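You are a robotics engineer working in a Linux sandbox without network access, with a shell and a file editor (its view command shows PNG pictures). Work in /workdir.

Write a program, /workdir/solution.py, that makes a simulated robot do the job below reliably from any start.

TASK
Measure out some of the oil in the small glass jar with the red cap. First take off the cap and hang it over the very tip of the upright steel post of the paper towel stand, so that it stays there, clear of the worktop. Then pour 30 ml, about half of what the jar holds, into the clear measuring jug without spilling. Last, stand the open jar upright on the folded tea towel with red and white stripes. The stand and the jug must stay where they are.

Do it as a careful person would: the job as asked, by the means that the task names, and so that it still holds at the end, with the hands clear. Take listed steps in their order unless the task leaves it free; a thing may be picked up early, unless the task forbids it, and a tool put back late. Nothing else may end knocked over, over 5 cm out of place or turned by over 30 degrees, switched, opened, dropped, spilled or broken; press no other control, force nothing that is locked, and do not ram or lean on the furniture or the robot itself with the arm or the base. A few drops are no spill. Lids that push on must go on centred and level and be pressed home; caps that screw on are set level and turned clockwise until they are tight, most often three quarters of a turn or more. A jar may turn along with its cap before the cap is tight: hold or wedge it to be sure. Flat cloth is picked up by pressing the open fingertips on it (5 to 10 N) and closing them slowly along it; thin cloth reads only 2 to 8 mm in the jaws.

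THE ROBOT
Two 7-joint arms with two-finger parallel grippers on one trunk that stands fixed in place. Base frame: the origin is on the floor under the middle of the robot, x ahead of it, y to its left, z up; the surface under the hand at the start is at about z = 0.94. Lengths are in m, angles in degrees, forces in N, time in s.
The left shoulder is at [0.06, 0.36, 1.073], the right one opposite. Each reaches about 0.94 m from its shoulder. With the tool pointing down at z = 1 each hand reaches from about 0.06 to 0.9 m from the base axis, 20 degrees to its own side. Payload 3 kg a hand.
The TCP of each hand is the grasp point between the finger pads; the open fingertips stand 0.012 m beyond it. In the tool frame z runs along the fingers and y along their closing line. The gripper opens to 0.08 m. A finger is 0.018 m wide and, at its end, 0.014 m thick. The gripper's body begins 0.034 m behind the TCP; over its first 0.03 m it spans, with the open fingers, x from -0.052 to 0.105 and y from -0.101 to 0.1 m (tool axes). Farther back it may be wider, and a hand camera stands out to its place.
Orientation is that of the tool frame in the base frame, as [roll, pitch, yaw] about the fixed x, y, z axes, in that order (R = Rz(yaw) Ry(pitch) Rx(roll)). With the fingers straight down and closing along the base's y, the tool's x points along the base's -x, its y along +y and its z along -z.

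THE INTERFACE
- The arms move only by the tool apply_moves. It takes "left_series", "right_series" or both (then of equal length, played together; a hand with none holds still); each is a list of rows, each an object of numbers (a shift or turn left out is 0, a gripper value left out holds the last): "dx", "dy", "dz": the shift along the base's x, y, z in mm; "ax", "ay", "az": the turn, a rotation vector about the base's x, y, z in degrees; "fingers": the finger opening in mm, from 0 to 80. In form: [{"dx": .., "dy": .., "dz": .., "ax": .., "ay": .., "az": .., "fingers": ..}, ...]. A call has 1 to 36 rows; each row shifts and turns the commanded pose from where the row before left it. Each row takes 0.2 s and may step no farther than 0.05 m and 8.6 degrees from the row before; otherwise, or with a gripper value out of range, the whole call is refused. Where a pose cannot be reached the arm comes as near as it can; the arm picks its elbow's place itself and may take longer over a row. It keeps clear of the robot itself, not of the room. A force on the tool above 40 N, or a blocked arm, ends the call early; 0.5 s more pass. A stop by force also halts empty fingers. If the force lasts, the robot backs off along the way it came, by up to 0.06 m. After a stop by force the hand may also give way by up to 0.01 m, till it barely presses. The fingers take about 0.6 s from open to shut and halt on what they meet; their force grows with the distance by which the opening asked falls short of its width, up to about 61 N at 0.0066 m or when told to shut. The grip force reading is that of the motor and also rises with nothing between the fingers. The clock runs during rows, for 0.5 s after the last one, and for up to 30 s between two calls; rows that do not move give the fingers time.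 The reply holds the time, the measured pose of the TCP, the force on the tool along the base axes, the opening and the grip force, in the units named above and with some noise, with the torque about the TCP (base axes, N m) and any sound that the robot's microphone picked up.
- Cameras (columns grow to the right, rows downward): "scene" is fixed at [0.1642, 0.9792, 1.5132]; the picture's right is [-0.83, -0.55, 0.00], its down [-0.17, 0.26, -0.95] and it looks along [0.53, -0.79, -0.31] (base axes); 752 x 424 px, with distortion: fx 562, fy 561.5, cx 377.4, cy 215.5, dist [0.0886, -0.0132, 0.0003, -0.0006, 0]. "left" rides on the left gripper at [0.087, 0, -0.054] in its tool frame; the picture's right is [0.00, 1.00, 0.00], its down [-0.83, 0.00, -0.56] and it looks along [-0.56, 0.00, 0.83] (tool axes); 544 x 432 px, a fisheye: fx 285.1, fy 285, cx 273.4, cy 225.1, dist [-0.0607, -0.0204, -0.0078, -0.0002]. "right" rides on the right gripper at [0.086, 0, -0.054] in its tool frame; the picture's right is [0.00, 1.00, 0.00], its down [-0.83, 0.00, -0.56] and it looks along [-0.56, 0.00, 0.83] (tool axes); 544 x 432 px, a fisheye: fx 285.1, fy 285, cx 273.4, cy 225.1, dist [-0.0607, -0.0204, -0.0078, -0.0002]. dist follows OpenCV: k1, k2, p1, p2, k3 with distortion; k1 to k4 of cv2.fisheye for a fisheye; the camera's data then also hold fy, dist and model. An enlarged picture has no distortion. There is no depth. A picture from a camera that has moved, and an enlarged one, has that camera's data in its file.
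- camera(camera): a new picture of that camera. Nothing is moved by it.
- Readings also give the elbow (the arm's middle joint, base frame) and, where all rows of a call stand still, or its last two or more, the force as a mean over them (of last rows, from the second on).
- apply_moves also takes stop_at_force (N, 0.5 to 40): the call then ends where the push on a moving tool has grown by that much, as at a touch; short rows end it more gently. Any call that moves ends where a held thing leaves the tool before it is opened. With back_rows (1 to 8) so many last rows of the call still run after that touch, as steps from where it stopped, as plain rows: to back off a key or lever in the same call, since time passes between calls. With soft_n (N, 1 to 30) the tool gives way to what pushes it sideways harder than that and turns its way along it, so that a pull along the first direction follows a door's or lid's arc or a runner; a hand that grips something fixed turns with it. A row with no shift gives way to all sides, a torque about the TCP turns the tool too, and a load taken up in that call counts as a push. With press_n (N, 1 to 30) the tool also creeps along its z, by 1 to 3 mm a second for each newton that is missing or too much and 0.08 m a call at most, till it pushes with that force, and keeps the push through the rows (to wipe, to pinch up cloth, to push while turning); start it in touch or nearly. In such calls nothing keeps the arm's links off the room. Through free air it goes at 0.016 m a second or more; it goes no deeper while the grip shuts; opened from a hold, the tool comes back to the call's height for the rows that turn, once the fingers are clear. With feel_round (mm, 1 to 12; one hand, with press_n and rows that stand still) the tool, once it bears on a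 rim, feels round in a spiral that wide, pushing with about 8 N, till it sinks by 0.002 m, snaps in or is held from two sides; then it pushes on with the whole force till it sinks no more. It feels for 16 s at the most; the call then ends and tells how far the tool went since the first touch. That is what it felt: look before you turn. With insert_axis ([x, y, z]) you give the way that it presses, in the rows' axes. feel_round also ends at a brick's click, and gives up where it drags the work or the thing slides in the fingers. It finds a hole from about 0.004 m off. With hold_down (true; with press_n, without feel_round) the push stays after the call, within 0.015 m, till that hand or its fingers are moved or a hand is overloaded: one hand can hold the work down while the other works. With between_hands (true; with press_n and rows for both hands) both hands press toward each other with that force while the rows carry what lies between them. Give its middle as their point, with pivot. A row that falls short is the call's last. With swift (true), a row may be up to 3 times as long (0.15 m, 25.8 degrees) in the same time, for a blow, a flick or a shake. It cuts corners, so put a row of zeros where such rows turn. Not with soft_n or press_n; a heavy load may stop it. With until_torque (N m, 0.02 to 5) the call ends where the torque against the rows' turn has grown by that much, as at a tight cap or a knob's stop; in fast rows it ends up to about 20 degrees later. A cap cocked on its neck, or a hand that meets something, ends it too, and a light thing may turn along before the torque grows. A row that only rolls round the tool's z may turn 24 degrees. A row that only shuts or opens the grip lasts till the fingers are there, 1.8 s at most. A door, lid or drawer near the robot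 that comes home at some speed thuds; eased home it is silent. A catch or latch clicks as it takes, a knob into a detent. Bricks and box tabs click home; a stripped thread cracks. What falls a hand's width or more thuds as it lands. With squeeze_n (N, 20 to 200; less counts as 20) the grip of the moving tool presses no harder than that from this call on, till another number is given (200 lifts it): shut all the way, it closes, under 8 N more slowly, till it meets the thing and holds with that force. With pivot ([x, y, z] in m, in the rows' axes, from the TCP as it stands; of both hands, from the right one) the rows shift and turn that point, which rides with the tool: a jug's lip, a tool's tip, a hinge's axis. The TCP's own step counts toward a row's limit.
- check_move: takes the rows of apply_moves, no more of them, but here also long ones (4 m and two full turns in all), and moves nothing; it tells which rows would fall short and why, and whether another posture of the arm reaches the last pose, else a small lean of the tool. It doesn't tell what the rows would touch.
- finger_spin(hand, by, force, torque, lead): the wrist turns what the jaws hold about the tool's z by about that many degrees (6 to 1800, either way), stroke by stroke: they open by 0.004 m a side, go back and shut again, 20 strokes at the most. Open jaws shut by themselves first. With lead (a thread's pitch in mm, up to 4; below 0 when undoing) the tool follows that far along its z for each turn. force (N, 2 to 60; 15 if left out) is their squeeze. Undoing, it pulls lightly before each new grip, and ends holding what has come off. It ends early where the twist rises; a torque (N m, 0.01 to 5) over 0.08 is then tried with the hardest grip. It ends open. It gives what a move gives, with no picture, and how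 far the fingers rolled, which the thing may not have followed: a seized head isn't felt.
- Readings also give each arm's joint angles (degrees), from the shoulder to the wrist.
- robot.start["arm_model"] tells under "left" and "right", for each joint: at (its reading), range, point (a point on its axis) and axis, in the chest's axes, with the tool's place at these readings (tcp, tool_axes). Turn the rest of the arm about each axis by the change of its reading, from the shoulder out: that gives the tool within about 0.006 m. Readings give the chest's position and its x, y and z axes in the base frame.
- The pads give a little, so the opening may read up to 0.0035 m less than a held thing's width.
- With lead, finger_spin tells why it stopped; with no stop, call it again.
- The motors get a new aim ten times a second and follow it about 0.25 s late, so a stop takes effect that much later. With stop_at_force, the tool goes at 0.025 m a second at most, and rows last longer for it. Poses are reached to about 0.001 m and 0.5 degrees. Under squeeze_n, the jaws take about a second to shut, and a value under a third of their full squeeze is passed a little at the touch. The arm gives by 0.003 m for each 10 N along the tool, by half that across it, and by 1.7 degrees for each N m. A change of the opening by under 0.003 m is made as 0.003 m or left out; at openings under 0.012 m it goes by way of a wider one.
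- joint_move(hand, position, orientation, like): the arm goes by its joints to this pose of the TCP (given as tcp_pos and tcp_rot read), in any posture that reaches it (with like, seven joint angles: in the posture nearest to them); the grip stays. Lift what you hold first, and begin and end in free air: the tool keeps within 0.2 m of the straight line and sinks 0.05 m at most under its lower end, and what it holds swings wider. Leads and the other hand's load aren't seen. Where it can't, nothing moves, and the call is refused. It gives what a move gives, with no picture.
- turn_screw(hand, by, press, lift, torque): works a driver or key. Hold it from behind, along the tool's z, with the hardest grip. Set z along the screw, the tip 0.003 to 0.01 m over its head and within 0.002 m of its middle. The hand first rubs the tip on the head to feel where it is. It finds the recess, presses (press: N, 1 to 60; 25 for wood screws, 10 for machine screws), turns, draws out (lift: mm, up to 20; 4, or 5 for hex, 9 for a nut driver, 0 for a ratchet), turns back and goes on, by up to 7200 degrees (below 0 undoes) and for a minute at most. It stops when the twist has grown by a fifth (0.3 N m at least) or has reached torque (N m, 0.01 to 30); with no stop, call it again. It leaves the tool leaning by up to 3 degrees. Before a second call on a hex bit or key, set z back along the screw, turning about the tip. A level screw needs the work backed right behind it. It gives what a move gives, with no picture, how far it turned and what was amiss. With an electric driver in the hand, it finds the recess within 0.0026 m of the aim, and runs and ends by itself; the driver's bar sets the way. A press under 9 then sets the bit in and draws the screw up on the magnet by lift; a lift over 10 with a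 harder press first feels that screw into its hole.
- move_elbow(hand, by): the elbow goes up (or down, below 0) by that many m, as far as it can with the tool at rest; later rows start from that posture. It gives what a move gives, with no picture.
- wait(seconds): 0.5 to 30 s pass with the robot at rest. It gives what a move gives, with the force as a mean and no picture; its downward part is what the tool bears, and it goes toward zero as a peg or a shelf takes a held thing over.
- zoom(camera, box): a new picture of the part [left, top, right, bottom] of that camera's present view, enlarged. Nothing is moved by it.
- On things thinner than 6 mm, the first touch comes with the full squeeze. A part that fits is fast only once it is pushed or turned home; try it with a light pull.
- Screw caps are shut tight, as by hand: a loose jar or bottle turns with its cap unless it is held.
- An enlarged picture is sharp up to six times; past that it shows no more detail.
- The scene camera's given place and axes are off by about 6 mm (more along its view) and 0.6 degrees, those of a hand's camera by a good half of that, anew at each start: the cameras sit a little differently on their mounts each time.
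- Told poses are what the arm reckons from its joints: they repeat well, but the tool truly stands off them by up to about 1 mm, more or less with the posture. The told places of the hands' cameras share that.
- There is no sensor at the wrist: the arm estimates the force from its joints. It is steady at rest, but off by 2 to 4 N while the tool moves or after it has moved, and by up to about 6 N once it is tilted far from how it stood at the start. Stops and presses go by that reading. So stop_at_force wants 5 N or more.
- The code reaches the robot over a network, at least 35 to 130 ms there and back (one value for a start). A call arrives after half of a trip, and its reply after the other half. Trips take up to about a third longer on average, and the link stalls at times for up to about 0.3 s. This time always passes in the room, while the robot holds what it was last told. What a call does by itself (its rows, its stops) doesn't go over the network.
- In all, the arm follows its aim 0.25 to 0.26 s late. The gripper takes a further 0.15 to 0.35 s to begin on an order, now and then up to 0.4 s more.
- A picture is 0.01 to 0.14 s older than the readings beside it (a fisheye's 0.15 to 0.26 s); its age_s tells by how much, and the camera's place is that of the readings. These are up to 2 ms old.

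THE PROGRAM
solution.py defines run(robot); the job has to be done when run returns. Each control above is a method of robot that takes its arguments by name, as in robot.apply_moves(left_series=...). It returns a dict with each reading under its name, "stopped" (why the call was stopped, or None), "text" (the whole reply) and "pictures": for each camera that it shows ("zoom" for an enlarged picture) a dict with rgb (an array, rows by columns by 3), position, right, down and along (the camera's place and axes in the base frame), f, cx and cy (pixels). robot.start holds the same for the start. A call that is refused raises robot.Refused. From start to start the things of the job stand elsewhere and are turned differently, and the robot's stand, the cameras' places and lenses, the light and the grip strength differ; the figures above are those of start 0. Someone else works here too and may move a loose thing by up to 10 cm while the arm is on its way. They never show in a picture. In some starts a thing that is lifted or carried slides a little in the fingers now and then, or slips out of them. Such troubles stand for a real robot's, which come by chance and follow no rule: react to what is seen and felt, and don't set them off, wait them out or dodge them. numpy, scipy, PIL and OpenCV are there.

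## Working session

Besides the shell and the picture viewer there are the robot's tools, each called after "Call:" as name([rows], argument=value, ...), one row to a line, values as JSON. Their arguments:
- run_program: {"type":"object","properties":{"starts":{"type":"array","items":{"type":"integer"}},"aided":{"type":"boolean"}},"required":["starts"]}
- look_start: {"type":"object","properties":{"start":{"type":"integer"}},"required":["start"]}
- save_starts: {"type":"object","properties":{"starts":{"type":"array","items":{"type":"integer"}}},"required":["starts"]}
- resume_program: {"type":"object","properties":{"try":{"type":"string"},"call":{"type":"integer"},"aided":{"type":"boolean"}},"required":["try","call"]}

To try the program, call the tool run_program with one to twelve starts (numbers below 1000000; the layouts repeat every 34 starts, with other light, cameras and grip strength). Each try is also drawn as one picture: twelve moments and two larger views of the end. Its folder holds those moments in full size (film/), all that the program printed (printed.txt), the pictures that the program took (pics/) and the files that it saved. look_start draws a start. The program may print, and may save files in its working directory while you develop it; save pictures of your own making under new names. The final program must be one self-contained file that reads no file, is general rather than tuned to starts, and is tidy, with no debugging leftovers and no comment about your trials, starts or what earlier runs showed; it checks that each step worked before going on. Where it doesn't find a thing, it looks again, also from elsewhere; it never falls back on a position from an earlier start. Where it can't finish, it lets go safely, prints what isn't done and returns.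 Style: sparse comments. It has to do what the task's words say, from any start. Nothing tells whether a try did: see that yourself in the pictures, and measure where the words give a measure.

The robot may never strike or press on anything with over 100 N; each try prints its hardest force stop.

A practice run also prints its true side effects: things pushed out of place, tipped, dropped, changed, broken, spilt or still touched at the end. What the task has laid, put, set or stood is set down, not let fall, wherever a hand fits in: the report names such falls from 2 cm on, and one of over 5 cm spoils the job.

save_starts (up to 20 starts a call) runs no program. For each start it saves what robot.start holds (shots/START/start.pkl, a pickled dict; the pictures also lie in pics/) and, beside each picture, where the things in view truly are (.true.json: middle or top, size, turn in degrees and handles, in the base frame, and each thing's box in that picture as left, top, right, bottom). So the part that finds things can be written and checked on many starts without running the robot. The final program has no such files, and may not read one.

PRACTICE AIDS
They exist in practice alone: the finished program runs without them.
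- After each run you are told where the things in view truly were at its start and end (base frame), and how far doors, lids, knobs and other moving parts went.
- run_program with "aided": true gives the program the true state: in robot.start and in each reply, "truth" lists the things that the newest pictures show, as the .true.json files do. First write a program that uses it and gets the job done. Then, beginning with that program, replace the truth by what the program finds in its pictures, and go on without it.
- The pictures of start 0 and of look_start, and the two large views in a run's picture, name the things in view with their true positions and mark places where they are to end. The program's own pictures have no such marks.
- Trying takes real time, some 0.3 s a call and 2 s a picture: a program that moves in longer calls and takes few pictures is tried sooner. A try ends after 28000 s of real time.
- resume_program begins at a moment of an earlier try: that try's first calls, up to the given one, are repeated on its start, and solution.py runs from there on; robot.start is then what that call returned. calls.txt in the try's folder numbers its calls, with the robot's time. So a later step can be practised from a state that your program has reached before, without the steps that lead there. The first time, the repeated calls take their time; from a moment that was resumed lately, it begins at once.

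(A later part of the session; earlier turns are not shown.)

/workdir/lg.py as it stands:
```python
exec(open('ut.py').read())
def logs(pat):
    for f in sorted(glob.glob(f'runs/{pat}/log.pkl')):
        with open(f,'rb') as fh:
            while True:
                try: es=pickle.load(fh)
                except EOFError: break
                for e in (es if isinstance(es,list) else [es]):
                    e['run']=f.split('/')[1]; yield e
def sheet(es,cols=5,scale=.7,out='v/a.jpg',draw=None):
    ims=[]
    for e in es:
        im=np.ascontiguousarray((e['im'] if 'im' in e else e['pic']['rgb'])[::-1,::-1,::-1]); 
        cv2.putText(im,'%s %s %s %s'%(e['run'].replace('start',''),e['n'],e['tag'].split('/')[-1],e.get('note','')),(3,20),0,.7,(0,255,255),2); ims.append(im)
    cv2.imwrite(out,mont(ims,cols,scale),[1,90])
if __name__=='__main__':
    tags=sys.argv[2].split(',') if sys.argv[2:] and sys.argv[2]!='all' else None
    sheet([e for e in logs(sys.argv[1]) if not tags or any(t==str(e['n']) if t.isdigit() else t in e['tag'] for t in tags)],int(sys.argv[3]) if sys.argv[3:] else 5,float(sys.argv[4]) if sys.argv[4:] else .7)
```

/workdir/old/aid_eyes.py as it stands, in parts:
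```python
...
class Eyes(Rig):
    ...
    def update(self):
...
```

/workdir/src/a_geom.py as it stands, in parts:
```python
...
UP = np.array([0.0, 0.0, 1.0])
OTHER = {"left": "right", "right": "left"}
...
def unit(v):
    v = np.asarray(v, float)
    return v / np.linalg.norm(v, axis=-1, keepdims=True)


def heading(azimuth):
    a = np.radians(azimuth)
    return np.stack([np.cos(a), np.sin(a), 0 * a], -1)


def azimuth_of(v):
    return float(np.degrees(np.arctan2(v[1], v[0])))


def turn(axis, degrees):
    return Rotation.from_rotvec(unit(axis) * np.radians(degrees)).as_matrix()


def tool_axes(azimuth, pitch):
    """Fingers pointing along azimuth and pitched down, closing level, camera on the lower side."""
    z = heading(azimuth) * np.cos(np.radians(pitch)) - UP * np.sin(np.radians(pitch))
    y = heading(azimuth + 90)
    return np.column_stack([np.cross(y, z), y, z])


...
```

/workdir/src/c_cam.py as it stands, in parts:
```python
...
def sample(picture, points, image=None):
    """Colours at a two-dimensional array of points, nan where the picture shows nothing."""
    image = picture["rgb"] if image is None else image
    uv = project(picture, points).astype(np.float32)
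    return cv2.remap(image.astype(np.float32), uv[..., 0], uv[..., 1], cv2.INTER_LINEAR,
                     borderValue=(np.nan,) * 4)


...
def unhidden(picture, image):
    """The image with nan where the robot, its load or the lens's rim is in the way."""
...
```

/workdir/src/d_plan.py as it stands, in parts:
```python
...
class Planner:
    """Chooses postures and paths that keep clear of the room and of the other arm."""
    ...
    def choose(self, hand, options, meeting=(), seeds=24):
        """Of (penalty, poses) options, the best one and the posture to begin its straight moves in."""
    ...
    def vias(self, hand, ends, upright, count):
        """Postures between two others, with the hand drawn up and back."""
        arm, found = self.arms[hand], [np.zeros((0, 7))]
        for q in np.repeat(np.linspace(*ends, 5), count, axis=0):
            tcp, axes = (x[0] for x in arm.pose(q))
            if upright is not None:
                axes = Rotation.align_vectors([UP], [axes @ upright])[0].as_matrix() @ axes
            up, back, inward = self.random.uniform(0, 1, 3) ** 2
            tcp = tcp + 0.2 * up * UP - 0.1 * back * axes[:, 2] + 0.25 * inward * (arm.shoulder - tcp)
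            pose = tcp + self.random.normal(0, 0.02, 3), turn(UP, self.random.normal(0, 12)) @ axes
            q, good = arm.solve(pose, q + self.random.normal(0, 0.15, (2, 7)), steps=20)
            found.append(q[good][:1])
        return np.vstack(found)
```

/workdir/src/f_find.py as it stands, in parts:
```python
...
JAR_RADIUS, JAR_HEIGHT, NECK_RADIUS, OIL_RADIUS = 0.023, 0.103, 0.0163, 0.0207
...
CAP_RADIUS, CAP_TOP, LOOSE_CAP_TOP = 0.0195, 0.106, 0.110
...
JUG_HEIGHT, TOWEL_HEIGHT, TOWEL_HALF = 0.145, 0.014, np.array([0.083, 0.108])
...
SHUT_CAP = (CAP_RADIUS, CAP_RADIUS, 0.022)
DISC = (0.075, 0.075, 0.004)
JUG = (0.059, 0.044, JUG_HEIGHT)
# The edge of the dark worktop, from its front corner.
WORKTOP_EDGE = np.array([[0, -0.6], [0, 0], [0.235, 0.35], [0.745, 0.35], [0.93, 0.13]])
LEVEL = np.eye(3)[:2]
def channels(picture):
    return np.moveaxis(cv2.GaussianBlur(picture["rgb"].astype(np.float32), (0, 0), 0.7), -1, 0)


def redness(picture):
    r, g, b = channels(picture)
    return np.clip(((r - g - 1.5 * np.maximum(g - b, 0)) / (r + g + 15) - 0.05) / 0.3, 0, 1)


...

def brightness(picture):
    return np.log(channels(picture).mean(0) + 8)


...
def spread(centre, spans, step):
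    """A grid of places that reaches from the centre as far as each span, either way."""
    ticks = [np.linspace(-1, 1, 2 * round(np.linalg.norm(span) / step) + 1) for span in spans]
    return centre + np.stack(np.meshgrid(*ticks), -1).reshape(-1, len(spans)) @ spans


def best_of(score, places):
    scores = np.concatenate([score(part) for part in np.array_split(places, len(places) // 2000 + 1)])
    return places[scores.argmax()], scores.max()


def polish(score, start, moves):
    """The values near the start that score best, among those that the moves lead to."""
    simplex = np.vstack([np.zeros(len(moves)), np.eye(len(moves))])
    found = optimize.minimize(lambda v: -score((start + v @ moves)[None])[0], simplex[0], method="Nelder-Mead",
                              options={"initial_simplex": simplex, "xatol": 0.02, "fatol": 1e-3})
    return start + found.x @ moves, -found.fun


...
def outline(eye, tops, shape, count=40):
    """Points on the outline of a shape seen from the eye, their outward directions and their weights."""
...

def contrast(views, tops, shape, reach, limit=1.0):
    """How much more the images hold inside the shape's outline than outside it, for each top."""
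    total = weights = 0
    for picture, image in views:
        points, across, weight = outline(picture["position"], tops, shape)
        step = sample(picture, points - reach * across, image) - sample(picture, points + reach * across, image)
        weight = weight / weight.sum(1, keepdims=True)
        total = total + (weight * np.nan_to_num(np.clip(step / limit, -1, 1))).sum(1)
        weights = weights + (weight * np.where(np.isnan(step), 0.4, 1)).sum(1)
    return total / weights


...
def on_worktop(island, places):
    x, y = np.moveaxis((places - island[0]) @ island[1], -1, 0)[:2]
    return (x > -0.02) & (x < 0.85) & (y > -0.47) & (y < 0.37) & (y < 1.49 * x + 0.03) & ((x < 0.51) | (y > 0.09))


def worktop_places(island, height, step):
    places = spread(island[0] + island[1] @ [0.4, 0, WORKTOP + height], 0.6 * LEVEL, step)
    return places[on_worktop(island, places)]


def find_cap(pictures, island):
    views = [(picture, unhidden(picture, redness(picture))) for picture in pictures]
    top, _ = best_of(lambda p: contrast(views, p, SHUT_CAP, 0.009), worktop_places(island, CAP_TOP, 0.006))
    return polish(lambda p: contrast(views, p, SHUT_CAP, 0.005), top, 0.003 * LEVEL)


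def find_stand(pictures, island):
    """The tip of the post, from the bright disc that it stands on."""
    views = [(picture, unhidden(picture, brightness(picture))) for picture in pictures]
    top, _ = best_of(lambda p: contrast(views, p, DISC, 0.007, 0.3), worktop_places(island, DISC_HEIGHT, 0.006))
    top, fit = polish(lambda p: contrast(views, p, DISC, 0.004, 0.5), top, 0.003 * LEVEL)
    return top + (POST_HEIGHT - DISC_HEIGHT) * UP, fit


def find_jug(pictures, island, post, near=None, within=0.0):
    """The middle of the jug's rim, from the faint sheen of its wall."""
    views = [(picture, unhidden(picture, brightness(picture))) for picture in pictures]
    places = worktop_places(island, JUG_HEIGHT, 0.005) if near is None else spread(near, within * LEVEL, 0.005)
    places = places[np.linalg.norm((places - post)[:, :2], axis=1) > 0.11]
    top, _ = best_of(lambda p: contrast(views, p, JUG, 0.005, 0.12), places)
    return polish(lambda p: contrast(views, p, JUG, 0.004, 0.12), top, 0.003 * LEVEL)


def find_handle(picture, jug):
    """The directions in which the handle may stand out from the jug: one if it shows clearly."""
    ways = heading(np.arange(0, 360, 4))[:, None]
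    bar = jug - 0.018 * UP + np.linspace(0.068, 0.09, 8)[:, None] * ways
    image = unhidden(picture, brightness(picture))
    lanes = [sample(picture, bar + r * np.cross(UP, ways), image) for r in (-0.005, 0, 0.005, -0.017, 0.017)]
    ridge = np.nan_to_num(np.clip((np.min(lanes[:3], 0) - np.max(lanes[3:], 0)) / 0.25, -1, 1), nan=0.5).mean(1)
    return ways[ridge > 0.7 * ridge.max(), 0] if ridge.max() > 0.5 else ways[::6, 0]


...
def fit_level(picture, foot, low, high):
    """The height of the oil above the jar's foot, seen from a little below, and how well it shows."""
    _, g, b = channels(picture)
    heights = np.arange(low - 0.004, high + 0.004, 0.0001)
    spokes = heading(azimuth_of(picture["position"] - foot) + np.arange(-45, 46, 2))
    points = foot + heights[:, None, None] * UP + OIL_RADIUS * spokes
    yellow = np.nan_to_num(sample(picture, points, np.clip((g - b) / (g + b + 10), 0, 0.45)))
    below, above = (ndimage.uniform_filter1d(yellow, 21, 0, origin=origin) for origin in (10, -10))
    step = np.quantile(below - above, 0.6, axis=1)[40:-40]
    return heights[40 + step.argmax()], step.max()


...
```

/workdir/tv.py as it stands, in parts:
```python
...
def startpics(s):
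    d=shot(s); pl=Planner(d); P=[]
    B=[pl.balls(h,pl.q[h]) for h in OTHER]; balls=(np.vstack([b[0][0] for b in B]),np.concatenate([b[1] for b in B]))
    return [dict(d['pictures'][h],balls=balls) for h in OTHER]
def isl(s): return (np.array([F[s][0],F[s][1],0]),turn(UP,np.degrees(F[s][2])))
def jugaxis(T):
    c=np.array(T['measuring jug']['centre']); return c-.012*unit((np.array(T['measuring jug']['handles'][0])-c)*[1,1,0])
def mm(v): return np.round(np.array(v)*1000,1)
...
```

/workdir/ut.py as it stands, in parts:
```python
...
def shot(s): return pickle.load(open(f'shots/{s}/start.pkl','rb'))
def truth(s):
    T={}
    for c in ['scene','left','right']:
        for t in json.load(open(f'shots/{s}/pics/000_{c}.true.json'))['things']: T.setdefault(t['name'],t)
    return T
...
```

```bash
cd /workdir; cp -r src old/src_012; python3 - <<'P'
def sub(f,a,b):
    s=open(f).read(); assert s.count(a)==1,(f,a,s.count(a)); open(f,'w').write(s.replace(a,b))
def cut(f,a,b,new):
    s=open(f).read(); i=s.index(a); j=s.index(b,i); open(f,'w').write(s[:i]+new+s[j:])
f='src/f_find.py'
sub('src/a_geom.py','''def tool_axes(''','''def righting(axis):
    """The least turn that brings a direction upright."""
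    return turn(np.cross(axis, UP) + [1e-9, 0, 0], np.degrees(np.arccos(np.clip(axis[2], -1, 1))))


def tool_axes(''')
sub('src/d_plan.py','axes = Rotation.align_vectors([UP], [axes @ upright])[0].as_matrix() @ axes','axes = righting(axes @ upright) @ axes')
sub(f,'JUG = (0.059, 0.044, JUG_HEIGHT)','JUG = (0.059, 0.044, JUG_HEIGHT)\nJUG_FLOOR = (0.042, 0.042, 0.002)\nOIL = (OIL_RADIUS, OIL_RADIUS, 0.064)')
sub(f,'''def brightness(''','''def yellowness(picture):
    _, g, b = channels(picture)
    return np.clip((g - b) / (g + b + 10), 0, 0.45)


def brightness(''')
sub(f,'''    _, g, b = channels(picture)
    heights''','''    heights''')
sub(f,'np.clip((g - b) / (g + b + 10), 0, 0.45)))','yellowness(picture)))')
sub(f,'''def best_of(score, places):
    scores = np.concatenate([score(part) for part in np.array_split(places, len(places) // 2000 + 1)])
''','''def scores_of(score, places):
    return np.concatenate([score(part) for part in np.array_split(places, len(places) // 2000 + 1)])


def best_of(score, places):
    scores = scores_of(score, places)
''')
sub(f,'''def contrast(views, tops, shape, reach, limit=1.0):''','''def contrast(views, tops, shape, reach, limit=1.0, axis=UP):''')
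sub(f,'''    total = weights = 0
    for picture, image in views:
        points, across, weight = outline(picture["position"], tops, shape)
''','''    total, weights, upright = 0, 0, righting(axis)
    for picture, image in views:
        points, across, weight = outline(upright @ picture["position"], tops @ upright.T, shape)
        points, across = points @ upright, across @ upright
''')
cut(f,'def find_cap(','def find_stand(','''def find_cap(pictures, places, shape, heights, reach=0.005):
    """The cap's middle and axis. Over one of the places, it stands at the first height or lies at the second."""
    views = [(picture, unhidden(picture, redness(picture))) for picture in pictures]

    def score(middles, axis, reach):
        return contrast(views, middles + axis * shape[2] / 2, shape, reach, axis=axis)

    found = []
    for axis in [UP, *heading(np.arange(0, 180, 30))]:
        middles = places + heights[axis is not UP] * UP
        red = sum(np.nan_to_num(sample(picture, middles[:, None], image)[:, 0]) for picture, image in views)
        middle, _ = best_of(lambda p: score(p, axis, 1.8 * reach), middles[np.argsort(-red)[:1500]])
        pose, fit = polish(lambda v: score(v[:, :3], turn(UP, v[0, 3]) @ axis, reach), np.r_[middle, 0],
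                           np.diag([0.003, 0.003, 0, 8])[[0, 1, 3]])
        found.append(((pose[:3], turn(UP, pose[3]) @ axis), fit))
    return max(found, key=lambda item: item[1])


def find_lie(picture, middle, axis):
    """The direction from the foot of the lying jar to its cap, from the edges of the oil."""
    views = [(picture, unhidden(picture, yellowness(picture)))]
    ways = heading(azimuth_of(axis) + np.ravel(np.arange(-24, 25, 2) + [[0], [180]]))
    return max(ways, key=lambda way: contrast(views, middle[None] - 0.025 * way, OIL, 0.003, 0.15, way)[0])


''')
cut(f,'def find_jug(','def find_handle(','''def find_jug(pictures, places):
    """The middle of the clear jug's rim, and by how much that place beats all others."""
    views = [(picture, unhidden(picture, brightness(picture))) for picture in pictures]
    spokes = heading(np.arange(0, 360, 10))

    def score(tops):
        total = contrast(views, tops, JUG, 0.004, 0.12) + contrast(views, tops - 0.14 * UP, JUG_FLOOR, 0.004, 0.12)
        for picture, image in views:
            inside, rim, outside = (sample(picture, tops[:, None] + r * spokes, image) for r in (0.053, 0.058, 0.063))
            line = np.clip([rim - (inside + outside) / 2, rim - np.maximum(outside, inside - 0.1)], -0.13, 0.13)
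            total += np.nan_to_num(line).sum(0).mean(1) / 0.13 / len(views)
        return total / 4

    scores = scores_of(score, places)
    top, fit = polish(score, places[scores.argmax()], 0.002 * LEVEL)
    return top, fit - scores[np.linalg.norm(places - top, axis=1) > 0.04].max()


''')
P
cat > /tmp/t1.py <<'P'
exec(open('tv.py').read())
es=[e for pat in ('011_*','012_*') for e in logs(pat) if 'look_over' in e['tag'] or 'jug_stayed' in e['tag'] and e['n']<100 or e['tag']=='pick_jar']
for e in es[int(sys.argv[1])::2]:
    s=int(e['run'][-2:]); T=e['T']; ax=np.r_[jugaxis(T)[:2],1.085]; post=np.r_[T['paper towel stand']['centre'][:2],1.254]
    places=worktop_places(e['island'],JUG_HEIGHT,.004); places=places[np.linalg.norm((places-post)[:,:2],axis=1)>.11]
    if 'stayed' in e['tag']: places=spread(ax,.13*LEVEL,.003)
    pics=([] if e['tag']!='survey/look_over' else startpics(s))+[e['pic']]
    t0=time.time(); top,m=find_jug(pics,places); o=[e['run'][-2:],e['tag'][-22:].ljust(22),'jug',mm(top-ax)[:2],round(m,2),'%.1fs'%(time.time()-t0)]
    if 'stayed' not in e['tag']:
        t0=time.time(); (c,a),f=find_cap(pics,worktop_places(e['island'],0,.005),SHUT_CAP,(CAP_TOP-.011,JAR_RADIUS))
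        o+=['cap',mm(c-T['lid']['centre']),a[2].round(),T['lid']['tilt'],round(f,2),'%.1fs'%(time.time()-t0)]
        if a[2]<.5:
            true=azimuth_of(np.array(T['lid']['centre'])-T['spice jar']['centre']); o+=['yaw err',round((azimuth_of(a)-true+90)%180-90),round((azimuth_of(find_lie(e['pic'],c,a))-true+180)%360-180)]
    print(*o)
P
export OMP_NUM_THREADS=1; python3 /tmp/t1.py 0 > /tmp/o0 & python3 /tmp/t1.py 1 > /tmp/o1; wait; sort -k2,2 -s /tmp/o0 /tmp/o1
```

```text
46 d_jar/search/look_over jug [-0.7 -2.1] 0.28 1.7s cap [ 1.7 -1.8  0. ] 0.0 90 1.0 0.5s yaw err 2 2
46 d_jar/search/look_over jug [-3.5 -2. ] 0.3 1.6s cap [ 0.8 -3.2  0. ] 0.0 90 0.99 0.5s yaw err 1 5
66 d_jar/search/look_over jug [0.4 3.5] 0.17 1.8s cap [-2.1 -0.7 -0. ] 0.0 90 0.87 0.5s yaw err 0 -2
46 d_jar/search/look_over jug [-0.  -0.8] 0.39 1.8s cap [ 2.5 -2.9  0. ] 0.0 90 0.96 0.6s yaw err 2 2
66 d_jar/search/look_over jug [-0.2  3.9] 0.39 1.8s cap [-1.3 -1.3 -0. ] 0.0 90 0.93 0.5s yaw err 5 1
66 d_jar/search/look_over jug [-0.   3.2] 0.32 1.8s cap [-1.2 -1.4 -0. ] 0.0 90 0.92 0.6s yaw err 0 0
40 d_jug/search/look_over jug [ 0.9 -5. ] 0.39 1.6s cap [-0.1 -3.3 -2. ] 1.0 0 1.0 0.5s
53 d_jug/search/look_over jug [-0.8 -4.7] 0.36 1.8s cap [-6.8 -0.8 -2. ] 1.0 0 0.86 0.5s
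53 d_jug/search/look_over jug [-0.8 -0.1] 0.33 1.7s cap [-8.5  5.5 -2. ] 1.0 0 0.92 0.5s
63 d_jug/search/look_over jug [ -1.  -14.9] 0.29 1.7s cap [-0.3 -3.5 -2. ] 1.0 0 1.0 0.5s
40 d_jug/search/look_over jug [-0.7 -4.9] 0.26 1.8s cap [-0.3 -4.1 -2. ] 1.0 0 1.0 0.6s
53 d_jug/search/look_over jug [ 1.4 -7.5] 0.32 1.7s cap [ 33.5 694.3 -74. ] 0.0 0 0.69 0.5s yaw err 84 88
63 d_jug/search/look_over jug [  0.6 -13.7] 0.32 1.7s cap [ 1.6 -4.3 -2. ] 1.0 0 1.0 0.5s
43 jar/tip_jar/jug_stayed jug [-4.2  0.9] 0.53 0.5s
44 jar/tip_jar/jug_stayed jug [-1.1  1.1] 0.36 0.5s
52 jar/tip_jar/jug_stayed jug [0.6 0.4] 0.4 0.5s
58 jar/tip_jar/jug_stayed jug [-1.5 -1.2] 0.53 0.5s
63 jar/tip_jar/jug_stayed jug [ 1.  -6.1] 0.51 0.5s
34 jar/tip_jar/jug_stayed jug [0.5 3.2] 0.5 0.5s
36 jar/tip_jar/jug_stayed jug [ 0.6 -5.5] 0.53 0.5s
39 jar/tip_jar/jug_stayed jug [-2.1  5.2] 0.4 0.5s
38 jar/tip_jar/jug_stayed jug [-2.5  0.1] 0.42 0.5s
44 jar/tip_jar/jug_stayed jug [-1.1  0.2] 0.3 0.5s
45 jar/tip_jar/jug_stayed jug [ 3.6 -3.8] 0.42 0.5s
66 pick_jar               jug [ 2.3 -4.2] 0.09 1.7s cap [-3.3  1.6 -0. ] 0.0 90 0.9 0.5s yaw err 4 -2
46 pick_jar               jug [-6.7 -6.8] 0.06 1.8s cap [-1.  -0.5  0. ] 0.0 90 0.76 0.5s yaw err 0 2
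34 survey/look_over       jug [-0.7  3.9] 0.27 5.0s cap [-1.5  0.6 -2. ] 1.0 0 0.94 1.5s
36 survey/look_over       jug [-5.8 -4.9] 0.16 5.7s cap [-3.3 -3.5 -2. ] 1.0 0 0.86 1.4s
39 survey/look_over       jug [ 3.8 -5.9] 0.27 4.7s cap [  1.2 -14.6  -2. ] 1.0 0 0.63 1.3s
40 survey/look_over       jug [-0.4 -4. ] 0.25 5.0s cap [ 1.1 -2.4 -2. ] 1.0 0 0.94 1.3s
46 survey/look_over       jug [-11.    3.8] 0.26 4.6s cap [-3.7  3.2 -2. ] 1.0 0 0.77 1.3s
38 survey/look_over       jug [ 0.  -8.5] 0.29 5.0s cap [ 1.3 -7.5 -2. ] 1.0 0 0.94 1.3s
42 survey/look_over       jug [-3.3  2.3] 0.19 5.3s cap [-3.8  0.1 -2. ] 1.0 0 0.99 1.4s
45 survey/look_over       jug [-3.2 -2.4] 0.15 4.6s cap [ 0.  3. -2.] 1.0 0 0.97 1.3s
47 survey/look_over       jug [-0.6 -0.8] 0.4 5.3s cap [ 0.7 -2.  -2. ] 1.0 0 1.0 1.4s
41 survey/look_over       jug [ 0.2 -2.7] 0.09 5.0s cap [-2.9  3.4 -2. ] 1.0 0 0.88 1.4s
37 survey/look_over       jug [0.1 2. ] 0.19 4.7s cap [ 1.  -1.4 -2. ] 1.0 0 0.97 1.4s
43 survey/look_over       jug [-5.3  0.1] 0.31 4.6s cap [-4.5  0.4 -2. ] 1.0 0 0.99 1.3s
44 survey/look_over       jug [ 3.2 -1.9] 0.24 4.6s cap [ 0.7 -2.5 -2. ] 1.0 0 0.99 1.3s
52 survey/look_over       jug [  1.7 -15.2] 0.05 4.6s cap [ 2.2 -2.4 -2. ] 1.0 0 0.92 1.3s
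53 survey/look_over       jug [-1.1 -5.5] 0.14 4.5s cap [-4.2  0.3 -2. ] 1.0 0 0.74 1.2s
58 survey/look_over       jug [-2.7 -4.3] 0.34 5.0s cap [ 0.8 -1.9 -2. ] 1.0 0 1.0 1.4s
63 survey/look_over       jug [  2.9 -11.1] 0.03 4.8s cap [ 2.7 -5.8 -2. ] 1.0 0 0.79 1.4s
66 survey/look_over       jug [1.6 5.3] 0.22 5.0s cap [ 1.7 -0.2 -2. ] 1.0 0 0.78 1.4s
```

```bash
cd /workdir; cat > /tmp/k1.py <<'P'
exec(open('tv.py').read())
rng=np.random.default_rng(int(sys.argv[1])); ROLL=np.diag([-1.,-1,1])
for n in range(int(sys.argv[1]),34,2):
    T=truth(n); pl=Planner(shot(n)); pl.island=isl(n); ax=jugaxis(T); hd=unit((np.array(T['measuring jug']['handles'][0])-ax)*[1,1,0]); post=np.array(T['paper towel stand']['centre'])
    pl.columns.update(post=[(*post[:2],.016,1.254)],jug=[(*ax[:2],.066,1.085),(*(ax+.082*hd)[:2],.024,1.075)])
    home=np.r_[T['lid']['centre'][:2],.94]; out=[]
    def stand_ok(hand,base,axis):
        o=[]
        for sw in range(0,360,30):
            a=turn(UP,sw)@righting(axis); p=home-a@base; o.append((0,[(p+.1*UP,a),(p,a),(p-.035*a[:,2],a)]))
        return pl.choose(hand,o,('worktop','alone'))
    G=[(60,1),(70,0),(50,1),(90,0),(70,1)]; ok={}
    for h in OTHER:
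        for P,fl in G:
            a=tool_axes(180,P)@(ROLL if fl else np.eye(3)); way=np.array([1.,0,0]); b=stand_ok(h,-.096*way@a,way@a); ok[h,P,fl]=b is not None
    k=0
    while k<6:
        c=home+rng.uniform(.04,.14)*heading(rng.uniform(0,360))+.023*UP; way=heading(rng.uniform(0,360)); ends=np.array([c+.055*way,c,c-.05*way])
        e=(ends-pl.island[0])@pl.island[1]
        if not on_worktop(pl.island,ends).all() or e[:,0].min()<0.01 or e[:,1].min()<-.37 or np.linalg.norm((ends-ax)[:,:2],axis=1).min()<.07 or np.linalg.norm((ends-post)[:,:2],axis=1).min()<.095: continue
        k+=1; m=c+.045*way; r='-'
        for h,(P,fl) in itertools.product(('right','left'),G):
            a=tool_axes(azimuth_of(-way),P)@(ROLL if fl else np.eye(3))
            if ok[h,P,fl] and pl.choose(h,[(0,[(m-.09*a[:,2],a),(m,a),(m+.08*UP,a)])],('worktop','alone')): r='%s%d.%d'%(h[0],P,fl); break
        if r=='-':
            for h,hh,P,sd in itertools.product(('right','left'),(.02,.05),(90,70,55),(0,180)):
              for fl in (0,1):
                a=tool_axes(azimuth_of(way)+sd,P)@(ROLL if fl else np.eye(3)); m=c+(hh-.051)*way
                if r=='-' and (P==90 or hh<.03 and sd==0) and pl.choose(h,[(0,[(m-.09*a[:,2],a),(m,a),(m+.08*UP,a)])],('worktop','alone')): r='BODY%s%d.%d'%(h[0],P,hh*1000)
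        out.append(r)
    print(n,''.join('01'[v] for v in ok.values()),*out,flush=True)
P
export OMP_NUM_THREADS=1; timeout 560 python3 /tmp/k1.py 0 > /tmp/o0 & timeout 560 python3 /tmp/k1.py 1 > /tmp/o1; wait; sort -n /tmp/o0 /tmp/o1
```

```text
0 1111111111 - r60.1 r60.1 r70.1 r70.0 r60.1
1 1111111111 r60.1 r60.1 r60.1 r60.1 r60.1 r70.0
2 1111011111 r70.0 r60.1 BODYr90.20 r70.0 BODYr90.20 r60.1
3 1111111111 r60.1 r60.1 r60.1 r90.0 r60.1 r60.1
4 1111111111 r60.1 r60.1 BODYr90.20 BODYr90.20 BODYr70.20 BODYr90.20
5 1111111111 r60.1 BODYr90.20 BODYr90.20 r60.1 r90.0 -
6 1111111111 r60.1 BODYr90.20 BODYr90.20 r60.1 r70.0 -
7 1111111111 r90.0 r60.1 r60.1 r60.1 r60.1 r60.1
8 1111111111 r60.1 r90.0 r60.1 r60.1 r70.0 r60.1
9 1111111111 r60.1 r60.1 r60.1 r60.1 BODYr90.20 r60.1
10 1111111111 BODYr90.20 r60.1 r90.0 r90.0 - BODYr90.20
11 1111111111 r60.1 r60.1 r60.1 r60.1 BODYr90.20 r60.1
12 1111111111 - BODYr90.20 r60.1 r90.0 r60.1 r60.1
13 1111111111 r60.1 r60.1 r60.1 r70.0 r70.0 r60.1
14 1111111111 r60.1 r60.1 BODYr90.20 r90.0 r70.0 r60.1
15 1111111111 r70.0 r60.1 r60.1 r70.0 r60.1 r60.1
16 1111111111 - r90.0 r60.1 r60.1 BODYr90.20 r60.1
17 1111111111 r70.0 r60.1 r60.1 r70.0 r60.1 r60.1
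18 1111111111 BODYr90.20 - r90.0 r60.1 r70.0 r60.1
19 1111111111 - r90.0 - r90.0 r70.0 r60.1
20 1111111111 r60.1 r60.1 r60.1 r60.1 r60.1 r60.1
21 1111111111 r60.1 r90.0 r60.1 r90.0 BODYr90.20 r60.1
22 1111111111 r70.0 r60.1 BODYr70.20 r60.1 r60.1 r60.1
23 1111111111 r90.0 r90.0 r60.1 BODYr90.20 - r60.1
24 1111111111 r60.1 r60.1 r60.1 r60.1 r70.0 r60.1
25 1111111111 r60.1 r60.1 r60.1 r60.1 r60.1 BODYr90.20
26 1111111110 r90.0 BODYr90.20 r60.1 r90.0 r60.1 r60.1
27 1111111111 r60.1 r90.0 r60.1 BODYr90.20 r60.1 r60.1
28 1111111111 r60.1 r60.1 r60.1 - r90.0 r60.1
29 1111111111 - r60.1 r60.1 r60.1 r60.1 r60.1
30 1111111111 r60.1 r60.1 r90.0 r60.1 r60.1 r90.0
31 1111111111 r60.1 r60.1 r90.0 r60.1 - r60.1
32 0101111111 r60.1 BODYr70.20 r60.1 r70.0 r90.0 r90.0
33 1111111111 BODYr90.20 r90.0 r60.1 r90.0 r60.1 r90.0
```

```bash
cd /workdir && ls && wc -l src/*.py && cat mk.sh && cat src/a_geom.py src/b_arm.py src/c_cam.py
```

```text
__pycache__
fake.py
ff.sh
isl.pkl
lay.py
lg.py
mk.sh
mm.py
mont.py
old
pics
runs
shots
solution.py
src
start0
t2.py
t4.py
tv.py
ut.py
v
   61 src/a_geom.py
   97 src/b_arm.py
   49 src/c_cam.py
  143 src/d_plan.py
  135 src/e_rig.py
  307 src/f_find.py
  112 src/g_eyes.py
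  385 src/h_job.py
  104 src/i_run.py
 1393 total
cd /workdir; python3 - <<'P'
import glob
open('solution.py','w').write("\n\n".join(open(f).read().strip("\n")+"\n" for f in sorted(glob.glob('src/*.py'))))
P
python3 -m py_compile solution.py; wc -l solution.py
"""Uncap the oil jar, hang the cap on the post, pour 30 ml into the jug, stand the jar on the towel."""
import itertools
import warnings

import cv2
import numpy as np
from scipy import ndimage, optimize
from scipy.sparse import csgraph
from scipy.spatial import distance
from scipy.spatial.transform import Rotation

UP = np.array([0.0, 0.0, 1.0])
OTHER = {"left": "right", "right": "left"}


class Trouble(Exception):
    """A step could not be done."""


# ---------------------------------------------------------------- geometry

def unit(v):
    v = np.asarray(v, float)
    return v / np.linalg.norm(v, axis=-1, keepdims=True)


def heading(azimuth):
    a = np.radians(azimuth)
    return np.stack([np.cos(a), np.sin(a), 0 * a], -1)


def azimuth_of(v):
    return float(np.degrees(np.arctan2(v[1], v[0])))


def turn(axis, degrees):
    return Rotation.from_rotvec(unit(axis) * np.radians(degrees)).as_matrix()


def righting(axis):
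    """The least turn that brings a direction upright."""
    return turn(np.cross(axis, UP) + [1e-9, 0, 0], np.degrees(np.arccos(np.clip(axis[2], -1, 1))))


def tool_axes(azimuth, pitch):
    """Fingers pointing along azimuth and pitched down, closing level, camera on the lower side."""
    z = heading(azimuth) * np.cos(np.radians(pitch)) - UP * np.sin(np.radians(pitch))
    y = heading(azimuth + 90)
    return np.column_stack([np.cross(y, z), y, z])


def between(a, b, share):
    """The pose that lies a share of the way from pose a to pose b."""
    w = Rotation.from_matrix(b[1] @ a[1].T).as_rotvec()
    return a[0] + share * (b[0] - a[0]), Rotation.from_rotvec(share * w).as_matrix() @ a[1]


def gap(a, b):
    """Distance in m and angle in degrees between two poses."""
    return np.linalg.norm(b[0] - a[0]), np.degrees(Rotation.from_matrix(b[1] @ a[1].T).magnitude())


# ---------------------------------------------------------------- arm model

STRAIGHT_UP = np.radians([0, 0, 0, 0, 0, 180, 0])
# Link number, centre from the shoulder with the arm straight up, radius.
LINK_BALLS = np.array([
    [2, 0, 0, .12, .06], [2, 0, 0, .17, .06],
    [3, 0, 0, .22, .06], [3, .03, .02, .27, .058], [3, .083, .06, .316, .056], [3, .083, .01, .316, .056],
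    [4, .083, -.06, .316, .056], [4, .03, -.015, .37, .058], [4, 0, 0, .42, .06],
    [5, 0, 0, .47, .058], [5, 0, .04, .52, .05], [5, 0, .075, .57, .038], [5, 0, .085, .63, .04],
    [5, 0, .082, .7, .05], [5, 0, .035, .7, .054],
    [6, 0, -.005, .7, .05], [6, .045, 0, .69, .05], [6, .088, 0, .735, .046], [6, .088, 0, .69, .048]])
# Centre in the tool frame and radius; the last four are the fingers.
HAND_BALLS = np.array(
    [[0, y, z, .027] for y in (-.078, -.04, 0, .04, .078) for z in (-.056, -.08)]
    + [[0, 0, -.125, .047], [0, 0, -.16, .047], [0, .062, -.122, .028], [0, -.062, -.122, .028],
       [-.036, 0, -.058, .025], [.09, 0, -.057, .02], [.06, 0, -.078, .013],
       [0, .047, 0, .013], [0, -.047, 0, .013], [0, .053, -.02, .016], [0, -.053, -.02, .016]])


class Arm:
    """Kinematics of one arm; every method takes a stack of postures in radians."""

    def __init__(self, start, hand):
        model = start["arm_model"][hand]
        axes, origin = np.array(start["chest axes"]).T, np.array(start["chest position"])
        self.limits = np.radians(model["range"]).T
        self.at = np.radians(model["at"])
        self.points = np.array(model["point"]) @ axes.T + origin
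        self.axes = unit(np.array(model["axis"]) @ axes.T)
        self.tcp = axes @ model["tcp"] + origin
        self.tool = Rotation.from_matrix(axes @ np.array(model["tool_axes"]).T).as_matrix()
        self.shoulder = self.points[0]
        R, t = self.links(STRAIGHT_UP)
        link = LINK_BALLS[:, 0].astype(int)
        centres = np.einsum("sji,sj->si", R[0, link], LINK_BALLS[:, 1:4] + self.shoulder - t[0, link])
        self.ball_link = np.r_[link, np.full(len(HAND_BALLS), 7)]
        self.ball_at = np.vstack([centres, HAND_BALLS[:, :3] @ self.tool.T + self.tcp])
        self.radii = np.r_[LINK_BALLS[:, 4], HAND_BALLS[:, 3]]

    def links(self, q):
        q = np.atleast_2d(q)
        R, t = [np.tile(np.eye(3), (len(q), 1, 1))], [np.zeros((len(q), 3))]
        for point, axis, angle in zip(self.points, self.axes, (q - self.at).T):
            K = np.cross(np.eye(3), axis)
            r = np.eye(3) + np.sin(angle)[:, None, None] * K + (1 - np.cos(angle))[:, None, None] * (K @ K)
            t.append(t[-1] + np.einsum("nij,nj->ni", R[-1], point - r @ point))
            R.append(R[-1] @ r)
        return np.stack(R, 1), np.stack(t, 1)

    def pose(self, q):
        R, t = self.links(q)
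        return R[:, 7] @ self.tcp + t[:, 7], R[:, 7] @ self.tool

    def balls(self, q):
        R, t = self.links(q)
        return np.einsum("nsij,sj->nsi", R[:, self.ball_link], self.ball_at) + t[:, self.ball_link]

    def solve(self, pose, seeds, steps=60):
        """The postures nearest to the seeds that give the pose, and which of them truly do."""
        q = np.array(np.atleast_2d(seeds), float)
        low, high = self.limits[0] + 0.05, self.limits[1] - 0.05
        for _ in range(steps):
            R, t = self.links(q)
            tcp = R[:, 7] @ self.tcp + t[:, 7]
            twist = Rotation.from_matrix(pose[1] @ (R[:, 7] @ self.tool).transpose(0, 2, 1)).as_rotvec()
            miss = np.hstack([pose[0] - tcp, 0.3 * twist])
            good = np.linalg.norm(miss, axis=1) < 3e-4
            if good.all():
                break
            axes = np.einsum("nkij,kj->nki", R[:, :7], self.axes)
            points = np.einsum("nkij,kj->nki", R[:, :7], self.points) + t[:, :7]
            J = np.concatenate([np.cross(axes, tcp[:, None] - points), 0.3 * axes], axis=2)
            step = (J @ np.linalg.solve(J.transpose(0, 2, 1) @ J + 2e-4 * np.eye(6), miss[..., None]))[..., 0]
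            step *= np.minimum(1, 0.35 / (np.abs(step).max(1, keepdims=True) + 1e-9))
            q = np.clip(q + step * ~good[:, None], low, high)
        return q, good

    def follow(self, q, poses):
        """The postures along straight moves through the poses, and which of the runs get through."""
        q = np.atleast_2d(q)
        last = tuple(x[0] for x in self.pose(q[:1]))
        path, good = [q], np.ones(len(q), bool)
        for pose in poses:
            distance, angle = gap(last, pose)
            count = int(max(distance / 0.025, angle / 8)) + 1
            for share in np.arange(1, count + 1) / count:
                q, reached = self.solve(between(last, pose, share), q, steps=10)
                good &= reached
                path.append(q)
            last = pose
        return np.stack(path, 1), good

    def slack(self, q):
        """How far the nearest joint is from its limit."""
        return np.minimum(q - self.limits[0], self.limits[1] - q).min(-1)


# ---------------------------------------------------------------- pictures

def project(picture, points):
    """Pixel places of points; those behind the camera fall far outside."""
    d = np.asarray(points, float) - picture["position"]
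    x, y, z = d @ picture["right"], d @ picture["down"], d @ picture["along"]
    k = picture.get("dist")
    if picture.get("model") == "fisheye":
        r = np.hypot(x, y) + 1e-12
        t = np.arctan2(r, z)
        seen = t < 1.15
        scale = t * np.polyval([k[3], k[2], k[1], k[0], 1], t * t) / r
    else:
        seen = z > 0.5 * np.hypot(x, y) if k is not None else z > 1e-3
        scale = 1 / np.maximum(z, 1e-3)
        if k is not None:
            scale = scale * np.polyval([k[4], k[1], k[0], 1], (x * x + y * y) * scale ** 2)
    u = picture["cx"] + picture["f"] * x * scale
    v = picture["cy"] + picture.get("fy", picture["f"]) * y * scale
    return np.where(seen[..., None], np.stack([u, v], -1), -1e4)


def sample(picture, points, image=None):
    """Colours at a two-dimensional array of points, nan where the picture shows nothing."""
    image = picture["rgb"] if image is None else image
    uv = project(picture, points).astype(np.float32)
    return cv2.remap(image.astype(np.float32), uv[..., 0], uv[..., 1], cv2.INTER_LINEAR,
                     borderValue=(np.nan,) * 4)


def level_grid(centre, half, step, z):
    """Points of a level square; rows run along x and columns along y."""
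    ticks = np.arange(-round(half / step), round(half / step) + 1) * step
    x, y = np.meshgrid(centre[0] + ticks, centre[1] + ticks, indexing="ij")
    return np.dstack([x, y, np.full_like(x, z)])


def unhidden(picture, image):
    """The image with nan where the robot, its load or the lens's rim is in the way."""
    hidden = np.zeros(image.shape, np.uint8)
    for centre, radius in zip(*picture["balls"]):
        span = np.linalg.norm(centre - picture["position"])
        u, v = project(picture, centre)
        if span > 1.2 * radius and u > -1e3:
            cv2.circle(hidden, (int(u), int(v)), int(picture["f"] * np.arcsin(radius / span)), 1, -1)
    rows, columns = np.indices(image.shape)
    hidden[np.hypot(columns - picture["cx"], rows - picture["cy"]) > 0.93 * picture["f"]] = 1
    return np.where(hidden, np.nan, image)
```

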